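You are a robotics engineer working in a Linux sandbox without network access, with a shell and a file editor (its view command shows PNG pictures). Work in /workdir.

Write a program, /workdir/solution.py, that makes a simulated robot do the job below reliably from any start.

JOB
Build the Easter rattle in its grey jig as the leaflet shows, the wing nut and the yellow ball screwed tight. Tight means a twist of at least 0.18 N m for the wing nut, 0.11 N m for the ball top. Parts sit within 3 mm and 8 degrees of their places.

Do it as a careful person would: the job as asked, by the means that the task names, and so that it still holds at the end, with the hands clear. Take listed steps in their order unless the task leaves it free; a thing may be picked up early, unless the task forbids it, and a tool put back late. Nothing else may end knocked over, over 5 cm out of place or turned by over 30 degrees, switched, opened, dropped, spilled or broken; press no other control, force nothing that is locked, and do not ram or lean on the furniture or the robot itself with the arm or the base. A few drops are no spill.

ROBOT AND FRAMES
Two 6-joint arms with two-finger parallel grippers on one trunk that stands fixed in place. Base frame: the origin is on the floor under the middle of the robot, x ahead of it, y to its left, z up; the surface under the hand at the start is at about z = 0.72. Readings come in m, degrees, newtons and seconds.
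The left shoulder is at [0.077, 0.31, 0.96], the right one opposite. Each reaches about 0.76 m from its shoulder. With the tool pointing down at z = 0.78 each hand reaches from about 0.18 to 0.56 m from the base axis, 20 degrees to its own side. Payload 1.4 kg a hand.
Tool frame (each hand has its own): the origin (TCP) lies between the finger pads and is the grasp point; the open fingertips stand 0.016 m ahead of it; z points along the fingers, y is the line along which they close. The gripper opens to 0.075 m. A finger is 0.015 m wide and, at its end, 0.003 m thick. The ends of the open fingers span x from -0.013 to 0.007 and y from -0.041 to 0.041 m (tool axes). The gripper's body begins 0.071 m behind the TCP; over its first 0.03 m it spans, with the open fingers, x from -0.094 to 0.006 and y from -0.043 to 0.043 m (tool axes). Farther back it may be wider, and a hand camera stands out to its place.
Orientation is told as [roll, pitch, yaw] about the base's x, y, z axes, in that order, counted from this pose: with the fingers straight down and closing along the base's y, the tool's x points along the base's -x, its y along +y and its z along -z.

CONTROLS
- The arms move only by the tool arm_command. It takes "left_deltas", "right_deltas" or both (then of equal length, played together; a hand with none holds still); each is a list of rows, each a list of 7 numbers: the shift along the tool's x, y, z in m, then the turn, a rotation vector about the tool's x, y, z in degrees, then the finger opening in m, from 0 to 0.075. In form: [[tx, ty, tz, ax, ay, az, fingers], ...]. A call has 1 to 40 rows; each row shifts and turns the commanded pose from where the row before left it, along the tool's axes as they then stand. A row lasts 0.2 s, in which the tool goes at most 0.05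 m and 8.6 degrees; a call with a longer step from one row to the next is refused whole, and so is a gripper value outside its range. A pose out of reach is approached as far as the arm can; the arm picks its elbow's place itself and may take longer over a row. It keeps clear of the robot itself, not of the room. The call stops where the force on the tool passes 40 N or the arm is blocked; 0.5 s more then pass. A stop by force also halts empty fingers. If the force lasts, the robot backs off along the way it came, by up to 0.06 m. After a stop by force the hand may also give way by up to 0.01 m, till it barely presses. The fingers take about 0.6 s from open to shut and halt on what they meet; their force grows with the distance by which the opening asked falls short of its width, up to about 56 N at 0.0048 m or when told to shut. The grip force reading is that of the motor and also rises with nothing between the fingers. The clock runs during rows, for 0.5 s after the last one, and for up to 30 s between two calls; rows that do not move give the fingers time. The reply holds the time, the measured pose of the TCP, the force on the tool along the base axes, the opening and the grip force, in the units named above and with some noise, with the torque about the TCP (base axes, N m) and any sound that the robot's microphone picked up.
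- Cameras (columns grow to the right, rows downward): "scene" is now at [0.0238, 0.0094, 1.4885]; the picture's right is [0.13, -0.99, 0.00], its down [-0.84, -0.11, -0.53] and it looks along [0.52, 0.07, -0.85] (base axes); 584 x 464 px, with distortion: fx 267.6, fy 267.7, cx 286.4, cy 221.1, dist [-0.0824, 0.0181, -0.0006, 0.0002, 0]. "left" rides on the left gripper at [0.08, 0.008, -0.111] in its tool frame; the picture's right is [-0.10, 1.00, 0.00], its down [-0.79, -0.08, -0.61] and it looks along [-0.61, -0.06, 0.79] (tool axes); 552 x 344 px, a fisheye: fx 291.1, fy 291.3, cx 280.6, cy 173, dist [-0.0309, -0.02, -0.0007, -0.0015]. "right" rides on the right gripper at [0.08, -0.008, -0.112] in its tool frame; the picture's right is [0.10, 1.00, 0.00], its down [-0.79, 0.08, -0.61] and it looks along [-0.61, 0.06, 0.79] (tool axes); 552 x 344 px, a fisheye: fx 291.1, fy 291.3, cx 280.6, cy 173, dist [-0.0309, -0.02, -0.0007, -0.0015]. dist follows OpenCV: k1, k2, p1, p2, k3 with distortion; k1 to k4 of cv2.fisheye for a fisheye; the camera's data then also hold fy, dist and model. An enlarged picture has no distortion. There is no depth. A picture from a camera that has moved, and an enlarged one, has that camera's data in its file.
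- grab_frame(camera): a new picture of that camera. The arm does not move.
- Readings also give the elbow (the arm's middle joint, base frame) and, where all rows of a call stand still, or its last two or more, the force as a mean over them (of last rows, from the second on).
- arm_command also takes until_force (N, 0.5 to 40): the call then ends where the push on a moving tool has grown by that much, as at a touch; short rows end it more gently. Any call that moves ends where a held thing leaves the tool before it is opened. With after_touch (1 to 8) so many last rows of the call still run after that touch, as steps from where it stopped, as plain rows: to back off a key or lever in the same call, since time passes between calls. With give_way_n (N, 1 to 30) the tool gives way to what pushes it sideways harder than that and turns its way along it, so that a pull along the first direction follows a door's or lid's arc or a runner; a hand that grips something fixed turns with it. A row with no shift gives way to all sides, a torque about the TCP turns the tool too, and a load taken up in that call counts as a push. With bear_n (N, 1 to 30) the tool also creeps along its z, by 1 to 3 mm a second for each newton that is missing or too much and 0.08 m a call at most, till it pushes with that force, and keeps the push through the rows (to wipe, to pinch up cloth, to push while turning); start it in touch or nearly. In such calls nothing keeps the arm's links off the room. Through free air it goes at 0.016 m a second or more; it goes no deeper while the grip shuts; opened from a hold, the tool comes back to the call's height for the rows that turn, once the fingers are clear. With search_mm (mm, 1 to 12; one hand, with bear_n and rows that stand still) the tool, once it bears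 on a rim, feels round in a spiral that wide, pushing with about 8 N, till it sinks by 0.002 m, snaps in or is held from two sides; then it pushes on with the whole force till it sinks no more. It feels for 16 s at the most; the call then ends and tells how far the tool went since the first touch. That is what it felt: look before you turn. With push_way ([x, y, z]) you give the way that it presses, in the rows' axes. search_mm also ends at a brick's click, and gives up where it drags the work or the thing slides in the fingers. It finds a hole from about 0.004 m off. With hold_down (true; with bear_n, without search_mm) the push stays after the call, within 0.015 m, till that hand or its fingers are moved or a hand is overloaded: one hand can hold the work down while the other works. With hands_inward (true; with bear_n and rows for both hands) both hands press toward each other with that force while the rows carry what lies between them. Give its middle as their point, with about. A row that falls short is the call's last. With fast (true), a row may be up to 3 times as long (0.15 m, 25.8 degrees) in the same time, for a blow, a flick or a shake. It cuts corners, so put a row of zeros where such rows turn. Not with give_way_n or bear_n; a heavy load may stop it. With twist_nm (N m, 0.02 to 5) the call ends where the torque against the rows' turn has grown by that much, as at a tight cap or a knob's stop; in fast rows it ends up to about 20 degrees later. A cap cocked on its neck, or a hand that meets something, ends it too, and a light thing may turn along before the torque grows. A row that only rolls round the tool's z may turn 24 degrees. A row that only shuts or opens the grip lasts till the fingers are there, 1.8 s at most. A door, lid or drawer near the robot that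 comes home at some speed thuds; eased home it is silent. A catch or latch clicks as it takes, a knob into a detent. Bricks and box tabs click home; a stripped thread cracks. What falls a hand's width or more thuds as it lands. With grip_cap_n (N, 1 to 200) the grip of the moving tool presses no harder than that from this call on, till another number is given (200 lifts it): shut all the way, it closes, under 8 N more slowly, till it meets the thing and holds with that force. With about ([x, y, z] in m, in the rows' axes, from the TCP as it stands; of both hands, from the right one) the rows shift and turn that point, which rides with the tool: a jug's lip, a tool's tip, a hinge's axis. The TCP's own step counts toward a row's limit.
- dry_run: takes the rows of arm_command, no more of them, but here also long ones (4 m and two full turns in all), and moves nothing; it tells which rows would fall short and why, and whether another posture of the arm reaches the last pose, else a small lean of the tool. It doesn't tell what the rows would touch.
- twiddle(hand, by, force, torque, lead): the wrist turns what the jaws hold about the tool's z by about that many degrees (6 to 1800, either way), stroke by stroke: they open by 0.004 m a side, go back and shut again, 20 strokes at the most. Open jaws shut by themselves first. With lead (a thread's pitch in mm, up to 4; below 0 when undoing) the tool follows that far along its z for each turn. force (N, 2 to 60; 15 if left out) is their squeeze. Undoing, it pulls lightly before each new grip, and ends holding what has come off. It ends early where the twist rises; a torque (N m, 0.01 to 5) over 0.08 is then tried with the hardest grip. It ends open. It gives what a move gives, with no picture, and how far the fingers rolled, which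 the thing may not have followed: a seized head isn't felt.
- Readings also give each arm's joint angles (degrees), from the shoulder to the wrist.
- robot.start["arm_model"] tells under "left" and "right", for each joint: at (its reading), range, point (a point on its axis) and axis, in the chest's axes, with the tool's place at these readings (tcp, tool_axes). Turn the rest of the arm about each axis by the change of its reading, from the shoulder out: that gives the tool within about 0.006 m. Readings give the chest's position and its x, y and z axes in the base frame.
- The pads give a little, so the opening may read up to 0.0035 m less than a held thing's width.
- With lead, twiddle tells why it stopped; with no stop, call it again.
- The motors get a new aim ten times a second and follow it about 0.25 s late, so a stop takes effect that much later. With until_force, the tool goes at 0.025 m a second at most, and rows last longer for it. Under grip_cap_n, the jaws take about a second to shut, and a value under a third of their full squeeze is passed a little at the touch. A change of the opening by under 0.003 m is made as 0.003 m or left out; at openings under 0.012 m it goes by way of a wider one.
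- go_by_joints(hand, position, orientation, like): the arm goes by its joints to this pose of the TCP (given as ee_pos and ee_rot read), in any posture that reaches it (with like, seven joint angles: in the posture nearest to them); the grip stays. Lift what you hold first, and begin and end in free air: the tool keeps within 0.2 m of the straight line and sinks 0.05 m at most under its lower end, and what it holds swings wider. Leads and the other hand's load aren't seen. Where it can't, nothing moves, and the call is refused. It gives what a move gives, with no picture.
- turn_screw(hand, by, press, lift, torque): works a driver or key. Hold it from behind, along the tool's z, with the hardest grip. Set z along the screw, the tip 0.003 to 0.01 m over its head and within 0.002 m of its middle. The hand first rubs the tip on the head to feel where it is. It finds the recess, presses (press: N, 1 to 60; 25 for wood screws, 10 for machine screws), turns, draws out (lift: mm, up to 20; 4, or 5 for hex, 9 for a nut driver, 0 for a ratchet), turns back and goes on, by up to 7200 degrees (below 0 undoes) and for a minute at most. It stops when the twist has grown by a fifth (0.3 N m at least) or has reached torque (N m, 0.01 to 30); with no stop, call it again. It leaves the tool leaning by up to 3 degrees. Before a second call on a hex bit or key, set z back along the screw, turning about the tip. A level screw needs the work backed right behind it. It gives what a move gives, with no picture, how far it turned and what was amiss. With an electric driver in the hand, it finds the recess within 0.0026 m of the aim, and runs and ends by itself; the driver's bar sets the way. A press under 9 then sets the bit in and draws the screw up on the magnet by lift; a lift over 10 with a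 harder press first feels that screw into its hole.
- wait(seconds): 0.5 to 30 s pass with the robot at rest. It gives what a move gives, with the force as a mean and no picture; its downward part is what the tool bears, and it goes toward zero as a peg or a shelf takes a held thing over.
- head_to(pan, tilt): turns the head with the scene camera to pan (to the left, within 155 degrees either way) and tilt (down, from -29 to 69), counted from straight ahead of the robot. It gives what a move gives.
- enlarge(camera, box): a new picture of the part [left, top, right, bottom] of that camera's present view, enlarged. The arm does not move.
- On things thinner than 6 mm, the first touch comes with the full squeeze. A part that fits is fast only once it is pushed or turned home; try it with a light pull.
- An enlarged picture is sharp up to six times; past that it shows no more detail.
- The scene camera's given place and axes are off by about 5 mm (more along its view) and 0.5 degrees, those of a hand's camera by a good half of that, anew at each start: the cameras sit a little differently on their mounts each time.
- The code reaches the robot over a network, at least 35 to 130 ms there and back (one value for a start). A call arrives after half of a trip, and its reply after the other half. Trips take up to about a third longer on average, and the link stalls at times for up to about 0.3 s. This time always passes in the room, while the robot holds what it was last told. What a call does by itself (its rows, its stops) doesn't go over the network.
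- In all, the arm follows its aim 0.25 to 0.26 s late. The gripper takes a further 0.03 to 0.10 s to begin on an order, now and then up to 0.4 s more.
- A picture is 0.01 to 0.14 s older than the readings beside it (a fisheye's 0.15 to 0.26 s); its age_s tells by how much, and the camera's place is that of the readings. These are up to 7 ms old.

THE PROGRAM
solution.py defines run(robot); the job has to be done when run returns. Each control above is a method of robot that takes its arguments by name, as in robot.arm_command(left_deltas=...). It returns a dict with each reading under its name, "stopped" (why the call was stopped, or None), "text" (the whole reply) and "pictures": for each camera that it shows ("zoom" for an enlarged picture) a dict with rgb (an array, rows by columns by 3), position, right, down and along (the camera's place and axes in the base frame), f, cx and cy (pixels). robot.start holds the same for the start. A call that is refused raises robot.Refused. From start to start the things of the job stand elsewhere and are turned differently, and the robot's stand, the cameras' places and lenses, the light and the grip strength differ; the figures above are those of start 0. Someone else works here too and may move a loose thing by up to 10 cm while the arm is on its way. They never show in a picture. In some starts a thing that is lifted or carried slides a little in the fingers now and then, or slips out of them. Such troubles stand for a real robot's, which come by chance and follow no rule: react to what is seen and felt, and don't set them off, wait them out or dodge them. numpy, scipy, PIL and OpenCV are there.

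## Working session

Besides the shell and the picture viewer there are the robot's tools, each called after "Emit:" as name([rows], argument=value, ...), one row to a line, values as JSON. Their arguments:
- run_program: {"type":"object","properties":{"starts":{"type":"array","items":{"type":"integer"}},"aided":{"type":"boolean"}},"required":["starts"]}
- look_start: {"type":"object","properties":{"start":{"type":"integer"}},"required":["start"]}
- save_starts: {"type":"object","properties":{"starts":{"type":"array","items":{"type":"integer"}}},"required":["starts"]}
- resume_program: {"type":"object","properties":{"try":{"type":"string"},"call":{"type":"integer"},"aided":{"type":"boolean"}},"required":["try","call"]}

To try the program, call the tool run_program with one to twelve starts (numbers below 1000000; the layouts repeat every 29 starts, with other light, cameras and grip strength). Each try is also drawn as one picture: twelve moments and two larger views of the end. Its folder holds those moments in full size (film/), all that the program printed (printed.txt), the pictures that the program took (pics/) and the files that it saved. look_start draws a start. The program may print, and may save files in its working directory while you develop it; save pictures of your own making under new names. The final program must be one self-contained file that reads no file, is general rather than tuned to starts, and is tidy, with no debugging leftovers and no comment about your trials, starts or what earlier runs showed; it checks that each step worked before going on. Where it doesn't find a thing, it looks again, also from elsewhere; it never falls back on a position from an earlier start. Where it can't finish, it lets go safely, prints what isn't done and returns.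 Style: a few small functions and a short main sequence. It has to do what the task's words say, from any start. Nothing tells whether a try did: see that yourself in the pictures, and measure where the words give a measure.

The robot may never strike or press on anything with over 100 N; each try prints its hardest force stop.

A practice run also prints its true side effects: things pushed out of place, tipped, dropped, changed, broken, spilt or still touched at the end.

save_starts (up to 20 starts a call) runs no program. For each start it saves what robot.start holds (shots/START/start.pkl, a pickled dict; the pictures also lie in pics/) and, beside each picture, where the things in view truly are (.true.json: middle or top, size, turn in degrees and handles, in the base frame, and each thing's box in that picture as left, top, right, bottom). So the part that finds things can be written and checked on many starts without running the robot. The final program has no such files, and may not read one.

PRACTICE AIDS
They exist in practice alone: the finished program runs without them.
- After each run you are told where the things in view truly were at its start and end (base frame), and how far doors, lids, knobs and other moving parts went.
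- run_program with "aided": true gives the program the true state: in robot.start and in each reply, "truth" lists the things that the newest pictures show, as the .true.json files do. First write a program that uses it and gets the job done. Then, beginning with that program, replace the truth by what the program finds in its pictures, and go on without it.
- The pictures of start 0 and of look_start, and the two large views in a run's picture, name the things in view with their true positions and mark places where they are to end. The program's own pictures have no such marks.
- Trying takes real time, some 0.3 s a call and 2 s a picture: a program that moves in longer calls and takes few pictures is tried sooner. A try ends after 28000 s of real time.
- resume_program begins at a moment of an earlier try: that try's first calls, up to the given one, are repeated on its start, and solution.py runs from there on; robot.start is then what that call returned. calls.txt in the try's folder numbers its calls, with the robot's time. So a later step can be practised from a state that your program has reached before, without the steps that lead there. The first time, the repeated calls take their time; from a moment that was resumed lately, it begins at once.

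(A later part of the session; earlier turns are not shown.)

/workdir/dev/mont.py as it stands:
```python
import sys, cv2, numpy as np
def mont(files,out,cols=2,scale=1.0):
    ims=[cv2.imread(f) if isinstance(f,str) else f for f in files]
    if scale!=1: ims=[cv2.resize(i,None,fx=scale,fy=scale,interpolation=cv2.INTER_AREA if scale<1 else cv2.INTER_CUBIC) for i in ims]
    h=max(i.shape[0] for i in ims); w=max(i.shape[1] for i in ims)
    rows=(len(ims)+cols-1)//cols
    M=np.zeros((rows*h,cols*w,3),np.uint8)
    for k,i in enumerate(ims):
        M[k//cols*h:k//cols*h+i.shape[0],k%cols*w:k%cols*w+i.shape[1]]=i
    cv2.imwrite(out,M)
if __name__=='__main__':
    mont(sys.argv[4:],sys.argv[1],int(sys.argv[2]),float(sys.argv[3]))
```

View /tmp/a.png

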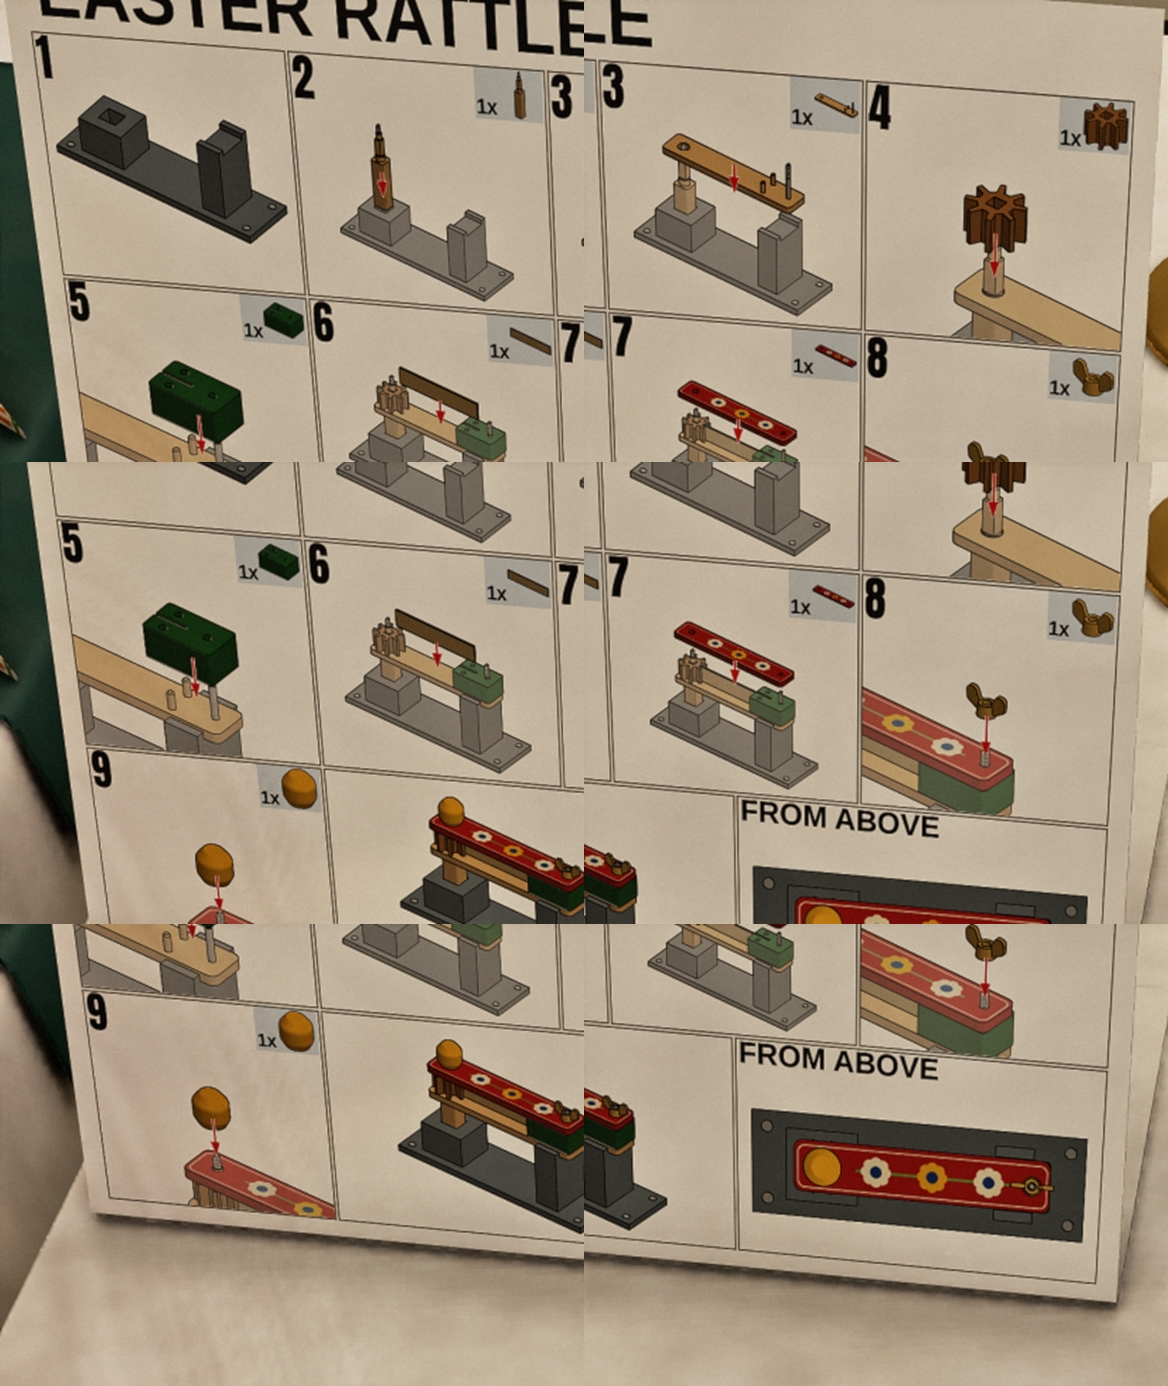

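View /tmp/b.png

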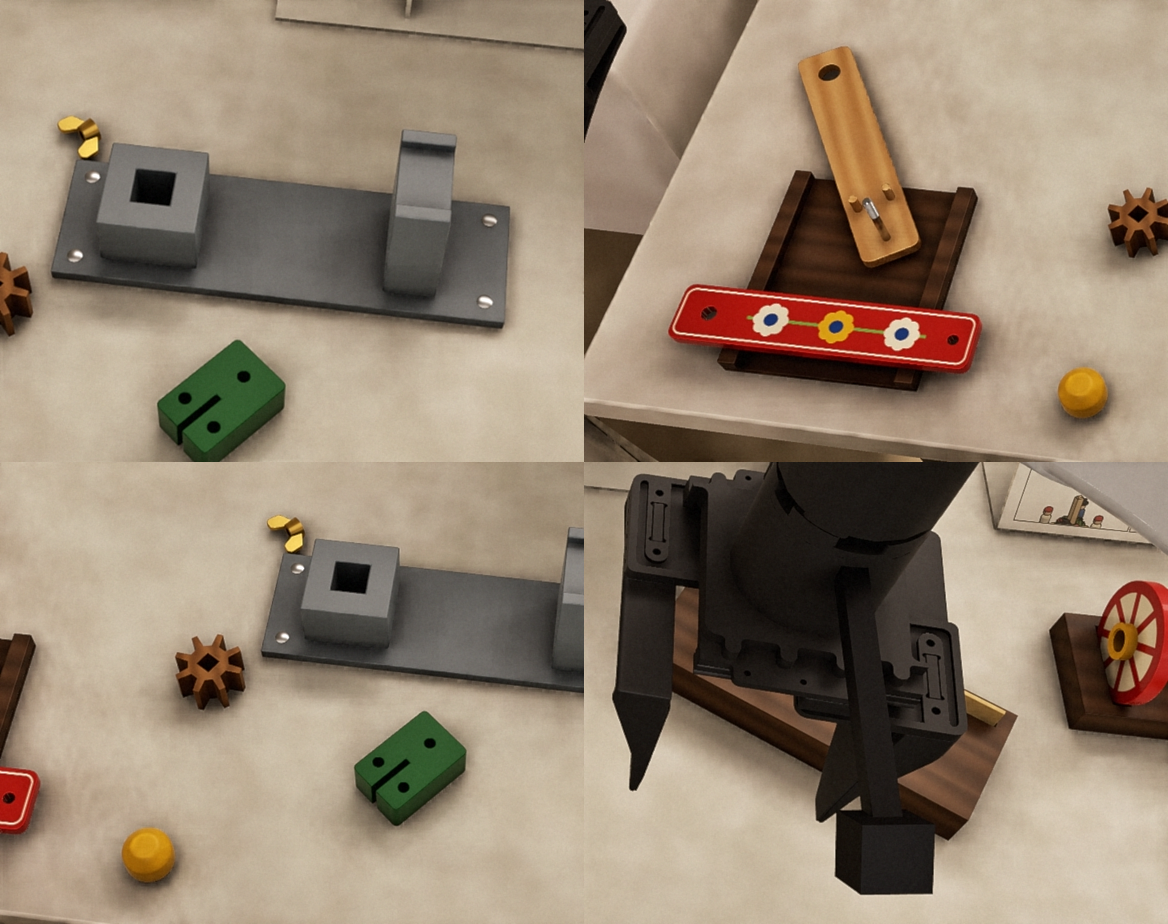

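```bash
cd /workdir; python3 - <<'EOF'
import json,glob,pickle
for s in range(15):
    d=json.load(open(f'shots/{s}/pics/000_scene.true.json'))
    st=pickle.load(open(f'shots/{s}/start.pkl','rb'))
    print('==',s,st['left_ee_pos'],st['left_ee_rot'],st['right_ee_pos'],st['right_ee_rot'],st['head pan, tilt'],st['chest position'])
    for t in d['things']:
        print('   %-20s'%t['name'],t['centre'],t['size'],t['yaw'],t['tilt'],t['foot_top_z'],{k:v for k,v in t.items() if k not in('name','centre','size','yaw','tilt','foot_top_z','box')})
EOF
python3 dev/mont.py /tmp/a.png 3 1 shots/{1,2,3,4,5,6}/pics/000_scene.png; python3 dev/mont.py /tmp/b.png 3 1 shots/{7,8,9,10,11,12}/pics/000_scene.png
```

```text
== 0 [0.2711, 0.4545, 0.9717] [0.8, 0.1, 0.1] [0.3006, -0.1433, 0.9979] [0.1, 0.3, 0.1] [7.6, 58.3] [0.0, -0.0002, 0.96]
   rattle handle        [0.563, -0.235, 0.789] [0.022, 0.022, 0.126] -117.0 0 [0.726, 0.851] {}
   plain cheek          [0.488, 0.42, 0.751] [0.2, 0.04, 0.054] -146.0 2 [0.72, 0.782] {}
   cog wheel            [0.453, 0.203, 0.732] [0.042, 0.042, 0.024] -121.0 0 [0.72, 0.744] {}
   slotted end block    [0.401, 0.065, 0.733] [0.06, 0.04, 0.026] -40.0 0 [0.72, 0.745] {}
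   wooden reed          [0.528, -0.324, 0.753] [0.13, 0.003, 0.024] -117.0 0 [0.741, 0.765] {}
   painted cheek        [0.343, 0.388, 0.738] [0.2, 0.04, 0.008] -89.0 0 [0.734, 0.742] {}
   wing nut             [0.573, 0.175, 0.727] [0.033, 0.014, 0.018] -139.0 90 [0.72, 0.734] {}
   ball top             [0.323, 0.212, 0.734] [0.03, 0.03, 0.028] 169.0 0 [0.72, 0.748] {}
   cheek rest           [0.388, 0.389, 0.727] [0.13, 0.15, 0.014] -89.0 0 [0.72, 0.734] {}
   rattle parts block   [0.518, -0.279, 0.735] [0.22, 0.09, 0.03] -117.0 0 [0.72, 0.75] {}
== 1 [0.3275, 0.2199, 1.029] [-0.3, -0.2, 0.1] [0.2816, -0.4344, 1.0153] [-0.8, 0.0, 0.0] [17.6, 57.5] [-0.0001, -0.0, 0.96]
   rattle handle        [0.45, -0.111, 0.789] [0.022, 0.022, 0.126] -94.0 0 [0.726, 0.851] {}
   plain cheek          [0.476, 0.573, 0.752] [0.2, 0.04, 0.054] -39.0 23 [0.72, 0.785] {}
   cog wheel            [0.326, 0.294, 0.732] [0.042, 0.042, 0.024] 19.0 0 [0.72, 0.744] {}
   slotted end block    [0.574, 0.335, 0.733] [0.06, 0.04, 0.026] -2.0 0 [0.72, 0.745] {}
   wooden reed          [0.454, -0.207, 0.753] [0.13, 0.003, 0.024] -94.0 0 [0.741, 0.765] {}
   painted cheek        [0.339, 0.488, 0.738] [0.2, 0.04, 0.008] -90.0 0 [0.734, 0.742] {}
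   wing nut             [0.391, 0.17, 0.727] [0.033, 0.014, 0.018] 177.0 90 [0.72, 0.734] {}
   ball top             [0.535, -0.128, 0.734] [0.03, 0.03, 0.028] -17.0 0 [0.72, 0.748] {}
   rooster body         [0.437, -0.445, 0.746] [0.053, 0.096, 0.052] -90.0 0 [0.72, 0.772] {}
   axle block           [0.44, -0.59, 0.741] [0.156, 0.056, 0.042] -90.0 0 [0.72, 0.762] {}
   cart wheel           [0.56, -0.435, 0.769] [0.079, 0.079, 0.022] -90.0 90 [0.73, 0.809] {}
   cart wheel           [0.56, -0.37, 0.769] [0.079, 0.079, 0.022] -90.0 90 [0.73, 0.809] {}
   linchpin             [0.56, -0.495, 0.746] [0.013, 0.013, 0.04] -90.0 0 [0.726, 0.766] {}
   linchpin             [0.56, -0.545, 0.746] [0.013, 0.013, 0.04] -90.0 0 [0.726, 0.766] {}
   wheel parts block    [0.56, -0.485, 0.731] [0.28, 0.08, 0.022] -90.0 0 [0.72, 0.742] {}
   cheek rest           [0.384, 0.488, 0.727] [0.13, 0.15, 0.014] -90.0 0 [0.72, 0.734] {}
== 2 [0.306, 0.1324, 0.9728] [-0.3, 0.1, 0.0] [0.2938, -0.1592, 1.0175] [0.2, 0.0, -0.1] [-3.4, 59.1] [0.0001, 0.0, 0.9599]
   rattle handle        [0.379, -0.185, 0.789] [0.022, 0.022, 0.126] -84.0 0 [0.726, 0.851] {}
   plain cheek          [0.576, 0.224, 0.756] [0.2, 0.04, 0.054] -47.0 5 [0.72, 0.792] {}
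   cog wheel            [0.335, 0.093, 0.732] [0.042, 0.042, 0.024] 11.0 0 [0.72, 0.744] {}
   slotted end block    [0.348, -0.05, 0.733] [0.06, 0.04, 0.026] 142.0 0 [0.72, 0.745] {}
   wooden reed          [0.4, -0.278, 0.753] [0.13, 0.003, 0.024] -84.0 0 [0.741, 0.765] {}
   painted cheek        [0.428, 0.202, 0.738] [0.2, 0.04, 0.008] -83.0 0 [0.734, 0.742] {}
   wing nut             [0.333, 0.219, 0.727] [0.033, 0.014, 0.018] -117.0 90 [0.72, 0.734] {}
   ball top             [0.617, -0.058, 0.734] [0.03, 0.03, 0.028] 3.0 0 [0.72, 0.748] {}
   rattle parts block   [0.366, -0.247, 0.735] [0.22, 0.09, 0.03] -84.0 0 [0.72, 0.75] {}
   cheek rest           [0.473, 0.208, 0.727] [0.13, 0.15, 0.014] -83.0 0 [0.72, 0.734] {}
== 3 [0.3136, 0.1147, 0.9733] [-0.6, -0.2, -0.1] [0.2602, -0.4651, 0.9714] [-0.7, 0.0, -0.2] [2.4, 58.7] [0.0, 0.0002, 0.96]
   rattle handle        [0.478, -0.137, 0.789] [0.022, 0.022, 0.126] -98.0 0 [0.726, 0.851] {}
   plain cheek          [0.608, 0.489, 0.756] [0.2, 0.04, 0.054] -5.0 20 [0.719, 0.793] {}
   cog wheel            [0.452, -0.032, 0.732] [0.042, 0.042, 0.024] 155.0 0 [0.72, 0.744] {}
   slotted end block    [0.576, -0.135, 0.733] [0.06, 0.04, 0.026] -135.0 0 [0.72, 0.745] {}
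   wooden reed          [0.474, -0.233, 0.753] [0.13, 0.003, 0.024] -98.0 0 [0.741, 0.765] {}
   painted cheek        [0.464, 0.487, 0.738] [0.2, 0.04, 0.008] -105.0 0 [0.734, 0.742] {}
   wing nut             [0.399, 0.284, 0.727] [0.033, 0.014, 0.018] -45.0 90 [0.72, 0.734] {}
   ball top             [0.433, 0.074, 0.734] [0.03, 0.03, 0.028] 53.0 0 [0.72, 0.748] {}
   rooster body         [0.487, -0.495, 0.746] [0.053, 0.096, 0.052] -90.0 0 [0.72, 0.772] {}
   axle block           [0.49, -0.64, 0.741] [0.156, 0.056, 0.042] -90.0 0 [0.72, 0.762] {}
   cart wheel           [0.61, -0.485, 0.769] [0.079, 0.079, 0.022] -90.0 90 [0.73, 0.809] {}
   cart wheel           [0.61, -0.42, 0.769] [0.079, 0.079, 0.022] -90.0 90 [0.73, 0.809] {}
   rattle parts block   [0.449, -0.194, 0.735] [0.22, 0.09, 0.03] -98.0 0 [0.72, 0.75] {}
   linchpin             [0.61, -0.545, 0.746] [0.013, 0.013, 0.04] -90.0 0 [0.726, 0.766] {}
   wheel parts block    [0.61, -0.535, 0.731] [0.28, 0.08, 0.022] -90.0 0 [0.72, 0.742] {}
   linchpin             [0.61, -0.595, 0.746] [0.013, 0.013, 0.04] -90.0 0 [0.726, 0.766] {}
== 4 [0.3025, 0.1381, 0.9731] [-0.2, 0.2, -0.2] [0.258, -0.0859, 0.9994] [0.2, 0.2, 0.1] [10.3, 58.0] [-0.0002, -0.0, 0.96]
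   rattle handle        [0.465, -0.165, 0.789] [0.022, 0.022, 0.126] -92.0 0 [0.726, 0.851] {}
   plain cheek          [0.525, 0.354, 0.761] [0.2, 0.04, 0.054] 78.0 0 [0.734, 0.788] {}
   cog wheel            [0.622, 0.232, 0.732] [0.042, 0.042, 0.024] 86.0 0 [0.72, 0.744] {}
   slotted end block    [0.61, 0.161, 0.733] [0.06, 0.04, 0.026] 23.0 0 [0.72, 0.745] {}
   wooden reed          [0.471, -0.26, 0.753] [0.13, 0.003, 0.024] -92.0 0 [0.741, 0.765] {}
   painted cheek        [0.455, 0.416, 0.738] [0.2, 0.04, 0.008] -111.0 0 [0.734, 0.742] {}
   wing nut             [0.381, 0.171, 0.727] [0.033, 0.014, 0.018] -48.0 90 [0.72, 0.734] {}
   ball top             [0.381, 0.066, 0.734] [0.03, 0.03, 0.028] -148.0 0 [0.72, 0.748] {}
   rattle parts block   [0.443, -0.224, 0.735] [0.22, 0.09, 0.03] -92.0 0 [0.72, 0.75] {}
   cheek rest           [0.497, 0.4, 0.727] [0.13, 0.15, 0.014] -111.0 0 [0.72, 0.734] {}
== 5 [0.3392, 0.2012, 0.9719] [0.4, 0.5, 0.0] [0.2652, -0.0646, 0.9729] [-0.1, -0.1, 0.0] [10.4, 58.3] [0.0, 0.0001, 0.96]
   rattle handle        [0.531, -0.101, 0.789] [0.022, 0.022, 0.126] -124.0 0 [0.726, 0.851] {}
   plain cheek          [0.561, 0.439, 0.761] [0.2, 0.04, 0.054] 105.0 6 [0.725, 0.797] {}
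   cog wheel            [0.63, 0.073, 0.732] [0.042, 0.042, 0.024] 38.0 0 [0.72, 0.744] {}
   slotted end block    [0.384, 0.269, 0.733] [0.06, 0.04, 0.026] 174.0 0 [0.72, 0.745] {}
   wooden reed          [0.486, -0.185, 0.753] [0.13, 0.003, 0.024] -124.0 0 [0.741, 0.765] {}
   painted cheek        [0.478, 0.535, 0.738] [0.2, 0.04, 0.008] -116.0 0 [0.734, 0.742] {}
   wing nut             [0.344, 0.399, 0.727] [0.033, 0.014, 0.018] 28.0 90 [0.72, 0.734] {}
   ball top             [0.371, 0.043, 0.734] [0.03, 0.03, 0.028] -132.0 0 [0.72, 0.748] {}
   rattle parts block   [0.481, -0.139, 0.735] [0.22, 0.09, 0.03] -124.0 0 [0.72, 0.75] {}
   cheek rest           [0.518, 0.516, 0.727] [0.13, 0.15, 0.014] -116.0 0 [0.72, 0.734] {}
== 6 [0.3121, 0.1187, 0.973] [0.0, 0.0, -0.1] [0.2481, -0.1134, 1.0249] [0.7, -0.3, -0.1] [13.8, 50.6] [0.0001, 0.0, 0.9599]
   rattle handle        [0.498, -0.207, 0.789] [0.022, 0.022, 0.126] -92.0 0 [0.726, 0.851] {}
   plain cheek          [0.548, 0.256, 0.751] [0.2, 0.04, 0.054] -106.0 3 [0.72, 0.783] {}
   cog wheel            [0.433, 0.202, 0.732] [0.042, 0.042, 0.024] 26.0 0 [0.72, 0.744] {}
   slotted end block    [0.376, 0.072, 0.733] [0.06, 0.04, 0.026] 109.0 0 [0.72, 0.745] {}
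   wooden reed          [0.506, -0.302, 0.753] [0.13, 0.003, 0.024] -92.0 0 [0.741, 0.765] {}
   painted cheek        [0.354, 0.349, 0.738] [0.2, 0.04, 0.008] -79.0 0 [0.734, 0.742] {}
   wing nut             [0.632, -0.001, 0.727] [0.033, 0.014, 0.018] -79.0 90 [0.72, 0.734] {}
   ball top             [0.324, 0.168, 0.734] [0.03, 0.03, 0.028] 170.0 0 [0.72, 0.748] {}
   cheek rest           [0.398, 0.358, 0.727] [0.13, 0.15, 0.014] -79.0 0 [0.72, 0.734] {}
   rattle parts block   [0.477, -0.266, 0.735] [0.22, 0.09, 0.03] -92.0 0 [0.72, 0.75] {}
== 7 [0.2653, 0.4564, 1.0204] [0.9, -0.2, 0.0] [0.2503, -0.1059, 1.0159] [0.2, 0.2, 0.0] [12.8, 59.8] [-0.0, 0.0001, 0.96]
   rattle handle        [0.405, -0.107, 0.789] [0.022, 0.022, 0.126] -97.0 0 [0.726, 0.851] {}
   plain cheek          [0.54, 0.39, 0.756] [0.2, 0.04, 0.054] 27.0 7 [0.72, 0.791] {}
   cog wheel            [0.379, -0.002, 0.732] [0.042, 0.042, 0.024] 46.0 0 [0.72, 0.744] {}
   slotted end block    [0.483, 0.271, 0.733] [0.06, 0.04, 0.026] 2.0 0 [0.72, 0.745] {}
   wooden reed          [0.402, -0.202, 0.753] [0.13, 0.003, 0.024] -97.0 0 [0.741, 0.765] {}
   painted cheek        [0.387, 0.42, 0.738] [0.2, 0.04, 0.008] -99.0 0 [0.734, 0.742] {}
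   wing nut             [0.338, 0.211, 0.727] [0.033, 0.014, 0.018] 41.0 90 [0.72, 0.734] {}
   ball top             [0.586, -0.09, 0.734] [0.03, 0.03, 0.028] 65.0 0 [0.72, 0.748] {}
   rattle parts block   [0.377, -0.164, 0.735] [0.22, 0.09, 0.03] -97.0 0 [0.72, 0.75] {}
   cheek rest           [0.431, 0.413, 0.727] [0.13, 0.15, 0.014] -99.0 0 [0.72, 0.734] {}
== 8 [0.3201, 0.2291, 0.9726] [-0.3, 0.4, 0.1] [0.2668, -0.0568, 1.0012] [-0.2, 0.1, 0.0] [17.7, 56.7] [-0.0001, -0.0001, 0.96]
   rattle handle        [0.494, -0.077, 0.789] [0.022, 0.022, 0.126] -92.0 0 [0.726, 0.851] {}
   plain cheek          [0.535, 0.491, 0.751] [0.2, 0.04, 0.054] 1.0 2 [0.72, 0.782] {}
   cog wheel            [0.521, 0.354, 0.732] [0.042, 0.042, 0.024] -26.0 0 [0.72, 0.744] {}
   slotted end block    [0.414, 0.267, 0.733] [0.06, 0.04, 0.026] -87.0 0 [0.72, 0.745] {}
   wooden reed          [0.501, -0.173, 0.753] [0.13, 0.003, 0.024] -92.0 0 [0.741, 0.765] {}
   painted cheek        [0.392, 0.506, 0.738] [0.2, 0.04, 0.008] -93.0 0 [0.734, 0.742] {}
   wing nut             [0.439, 0.2, 0.727] [0.033, 0.014, 0.018] -159.0 90 [0.72, 0.734] {}
   ball top             [0.666, 0.14, 0.734] [0.03, 0.03, 0.028] -133.0 0 [0.72, 0.748] {}
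   rattle parts block   [0.472, -0.137, 0.735] [0.22, 0.09, 0.03] -92.0 0 [0.72, 0.75] {}
   cheek rest           [0.437, 0.504, 0.727] [0.13, 0.15, 0.014] -93.0 0 [0.72, 0.734] {}
== 9 [0.2826, 0.4312, 0.9716] [0.7, -0.1, 0.0] [0.293, -0.1581, 1.0238] [0.1, 0.3, 0.1] [3.1, 58.7] [0.0001, 0.0, 0.9599]
   rattle handle        [0.409, -0.238, 0.789] [0.022, 0.022, 0.126] -96.0 0 [0.726, 0.851] {}
   plain cheek          [0.559, 0.388, 0.761] [0.2, 0.04, 0.054] 111.0 0 [0.734, 0.788] {}
   cog wheel            [0.347, 0.203, 0.732] [0.042, 0.042, 0.024] 3.0 0 [0.72, 0.744] {}
   slotted end block    [0.391, 0.013, 0.733] [0.06, 0.04, 0.026] 117.0 0 [0.72, 0.745] {}
   wooden reed          [0.409, -0.334, 0.753] [0.13, 0.003, 0.024] -96.0 0 [0.741, 0.765] {}
   painted cheek        [0.494, 0.317, 0.738] [0.2, 0.04, 0.008] -72.0 0 [0.734, 0.742] {}
   wing nut             [0.634, 0.037, 0.727] [0.033, 0.014, 0.018] -127.0 90 [0.72, 0.734] {}
   ball top             [0.556, 0.169, 0.734] [0.03, 0.03, 0.028] -33.0 0 [0.72, 0.748] {}
   rattle parts block   [0.383, -0.296, 0.735] [0.22, 0.09, 0.03] -96.0 0 [0.72, 0.75] {}
   cheek rest           [0.537, 0.331, 0.727] [0.13, 0.15, 0.014] -72.0 0 [0.72, 0.734] {}
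== 10 [0.281, 0.4339, 0.9718] [0.9, -0.1, 0.2] [0.3185, -0.2324, 1.0049] [0.3, 0.1, -0.1] [-6.7, 61.2] [0.0001, 0.0, 0.9601]
   rattle handle        [0.547, -0.271, 0.789] [0.022, 0.022, 0.126] -115.0 0 [0.726, 0.851] {}
   plain cheek          [0.562, 0.418, 0.755] [0.2, 0.04, 0.054] -106.0 23 [0.719, 0.791] {}
   cog wheel            [0.418, 0.163, 0.732] [0.042, 0.042, 0.024] -64.0 0 [0.72, 0.744] {}
   slotted end block    [0.384, -0.093, 0.733] [0.06, 0.04, 0.026] -10.0 0 [0.72, 0.745] {}
   wooden reed          [0.515, -0.361, 0.753] [0.13, 0.003, 0.024] -115.0 0 [0.741, 0.765] {}
   painted cheek        [0.433, 0.351, 0.738] [0.2, 0.04, 0.008] -81.0 0 [0.734, 0.742] {}
   wing nut             [0.603, 0.117, 0.727] [0.033, 0.014, 0.018] -127.0 90 [0.72, 0.734] {}
   ball top             [0.421, -0.01, 0.734] [0.03, 0.03, 0.028] -132.0 0 [0.72, 0.748] {}
   cheek rest           [0.478, 0.358, 0.727] [0.13, 0.15, 0.014] -81.0 0 [0.72, 0.734] {}
   rattle parts block   [0.503, -0.316, 0.735] [0.22, 0.09, 0.03] -115.0 0 [0.72, 0.75] {}
   cart wheel           [0.56, -0.52, 0.769] [0.079, 0.079, 0.022] -90.0 90 [0.73, 0.809] {}
== 11 [0.289, 0.167, 1.0056] [0.1, 0.3, 0.0] [0.3075, -0.1289, 1.0042] [0.0, 0.1, 0.0] [17.9, 57.5] [-0.0002, 0.0001, 0.96]
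   rattle handle        [0.497, -0.067, 0.789] [0.022, 0.022, 0.126] -81.0 0 [0.726, 0.851] {}
   plain cheek          [0.616, 0.296, 0.751] [0.2, 0.04, 0.054] -179.0 15 [0.72, 0.782] {}
   cog wheel            [0.362, 0.169, 0.732] [0.042, 0.042, 0.024] 96.0 0 [0.72, 0.744] {}
   slotted end block    [0.44, 0.141, 0.733] [0.06, 0.04, 0.026] 163.0 0 [0.72, 0.745] {}
   wooden reed          [0.522, -0.159, 0.753] [0.13, 0.003, 0.024] -81.0 0 [0.741, 0.765] {}
   painted cheek        [0.397, 0.48, 0.738] [0.2, 0.04, 0.008] -75.0 0 [0.734, 0.742] {}
   wing nut             [0.511, 0.025, 0.727] [0.033, 0.014, 0.018] 76.0 90 [0.72, 0.734] {}
   ball top             [0.39, 0.31, 0.734] [0.03, 0.03, 0.028] -95.0 0 [0.72, 0.748] {}
   rattle parts block   [0.487, -0.13, 0.735] [0.22, 0.09, 0.03] -81.0 0 [0.72, 0.75] {}
   rooster body         [0.487, -0.445, 0.746] [0.053, 0.096, 0.052] -90.0 0 [0.72, 0.772] {}
== 12 [0.2574, 0.091, 1.0156] [-0.2, 0.1, 0.0] [0.306, -0.1368, 0.9746] [0.3, -0.3, 0.0] [12.0, 58.1] [-0.0001, 0.0, 0.9599]
   rattle handle        [0.415, -0.135, 0.789] [0.022, 0.022, 0.126] -58.0 0 [0.726, 0.851] {}
   plain cheek          [0.592, 0.109, 0.752] [0.2, 0.04, 0.054] -117.0 5 [0.72, 0.784] {}
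   cog wheel            [0.429, 0.034, 0.732] [0.042, 0.042, 0.024] 23.0 0 [0.72, 0.744] {}
   slotted end block    [0.325, 0.305, 0.733] [0.06, 0.04, 0.026] 25.0 0 [0.72, 0.745] {}
   wooden reed          [0.474, -0.21, 0.753] [0.13, 0.003, 0.024] -58.0 0 [0.741, 0.765] {}
   painted cheek        [0.48, 0.403, 0.738] [0.2, 0.04, 0.008] -119.0 0 [0.734, 0.742] {}
   wing nut             [0.374, 0.158, 0.727] [0.033, 0.014, 0.018] 138.0 90 [0.72, 0.734] {}
   ball top             [0.61, -0.133, 0.734] [0.03, 0.03, 0.028] -85.0 0 [0.72, 0.748] {}
   rattle parts block   [0.43, -0.197, 0.735] [0.22, 0.09, 0.03] -58.0 0 [0.72, 0.75] {}
== 13 [0.2719, -0.0056, 0.9739] [-0.2, 0.2, -0.2] [0.2641, -0.2926, 0.9728] [0.2, 0.2, -0.1] [-33.4, 56.9] [0.0, -0.0001, 0.9603]
   rattle handle        [0.295, -0.379, 0.789] [0.022, 0.022, 0.126] -107.0 0 [0.726, 0.851] {}
   plain cheek          [0.721, -0.124, 0.761] [0.2, 0.04, 0.054] 14.0 9 [0.719, 0.803] {}
   cog wheel            [0.493, -0.161, 0.732] [0.042, 0.042, 0.024] -151.0 0 [0.72, 0.744] {}
   slotted end block    [0.477, -0.433, 0.733] [0.06, 0.04, 0.026] -122.0 0 [0.72, 0.745] {}
   wooden reed          [0.277, -0.473, 0.753] [0.13, 0.003, 0.024] -107.0 0 [0.741, 0.765] {}
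   painted cheek        [0.664, -0.012, 0.738] [0.2, 0.04, 0.008] -129.0 0 [0.734, 0.742] {}
   wing nut             [0.527, -0.35, 0.727] [0.033, 0.014, 0.018] 104.0 90 [0.72, 0.734] {}
   ball top             [0.362, -0.216, 0.734] [0.03, 0.03, 0.028] 89.0 0 [0.72, 0.748] {}
   rattle parts block   [0.259, -0.431, 0.735] [0.22, 0.09, 0.03] -107.0 0 [0.72, 0.75] {}
   cart wheel           [0.205, -0.658, 0.769] [0.079, 0.079, 0.022] -135.0 90 [0.73, 0.809] {}
   rooster body         [0.065, -0.623, 0.746] [0.053, 0.096, 0.052] -135.0 0 [0.72, 0.772] {}
== 14 [0.309, 0.1246, 0.9989] [-0.3, 0.0, -0.1] [0.2735, -0.4493, 0.9713] [-0.8, 0.1, -0.1] [10.6, 52.1] [0.0001, 0.0001, 0.9602]
   rattle handle        [0.452, -0.165, 0.789] [0.022, 0.022, 0.126] -76.0 0 [0.726, 0.851] {}
   plain cheek          [0.592, 0.289, 0.76] [0.2, 0.04, 0.054] -107.0 3 [0.728, 0.792] {}
   cog wheel            [0.417, 0.309, 0.732] [0.042, 0.042, 0.024] -11.0 0 [0.72, 0.744] {}
   slotted end block    [0.388, 0.054, 0.733] [0.06, 0.04, 0.026] -139.0 0 [0.72, 0.745] {}
   wooden reed          [0.486, -0.255, 0.753] [0.13, 0.003, 0.024] -76.0 0 [0.741, 0.765] {}
   painted cheek        [0.502, 0.382, 0.738] [0.2, 0.04, 0.008] -96.0 0 [0.734, 0.742] {}
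   wing nut             [0.426, 0.181, 0.727] [0.033, 0.014, 0.018] 21.0 90 [0.72, 0.734] {}
   ball top             [0.575, -0.154, 0.734] [0.03, 0.03, 0.028] 29.0 0 [0.72, 0.748] {}
   rooster body         [0.437, -0.495, 0.746] [0.053, 0.096, 0.052] -90.0 0 [0.72, 0.772] {}
   axle block           [0.44, -0.64, 0.741] [0.156, 0.056, 0.042] -90.0 0 [0.72, 0.762] {}
   cart wheel           [0.56, -0.42, 0.769] [0.079, 0.079, 0.022] -90.0 90 [0.73, 0.809] {}
   cart wheel           [0.56, -0.485, 0.769] [0.079, 0.079, 0.022] -90.0 90 [0.73, 0.809] {}
   rattle parts block   [0.448, -0.228, 0.735] [0.22, 0.09, 0.03] -76.0 0 [0.72, 0.75] {}
   linchpin             [0.56, -0.545, 0.746] [0.013, 0.013, 0.04] -90.0 0 [0.726, 0.766] {}
   wheel parts block    [0.56, -0.535, 0.731] [0.28, 0.08, 0.022] -90.0 0 [0.72, 0.742] {}
   linchpin             [0.56, -0.595, 0.746] [0.013, 0.013, 0.04] -90.0 0 [0.726, 0.766] {}
```

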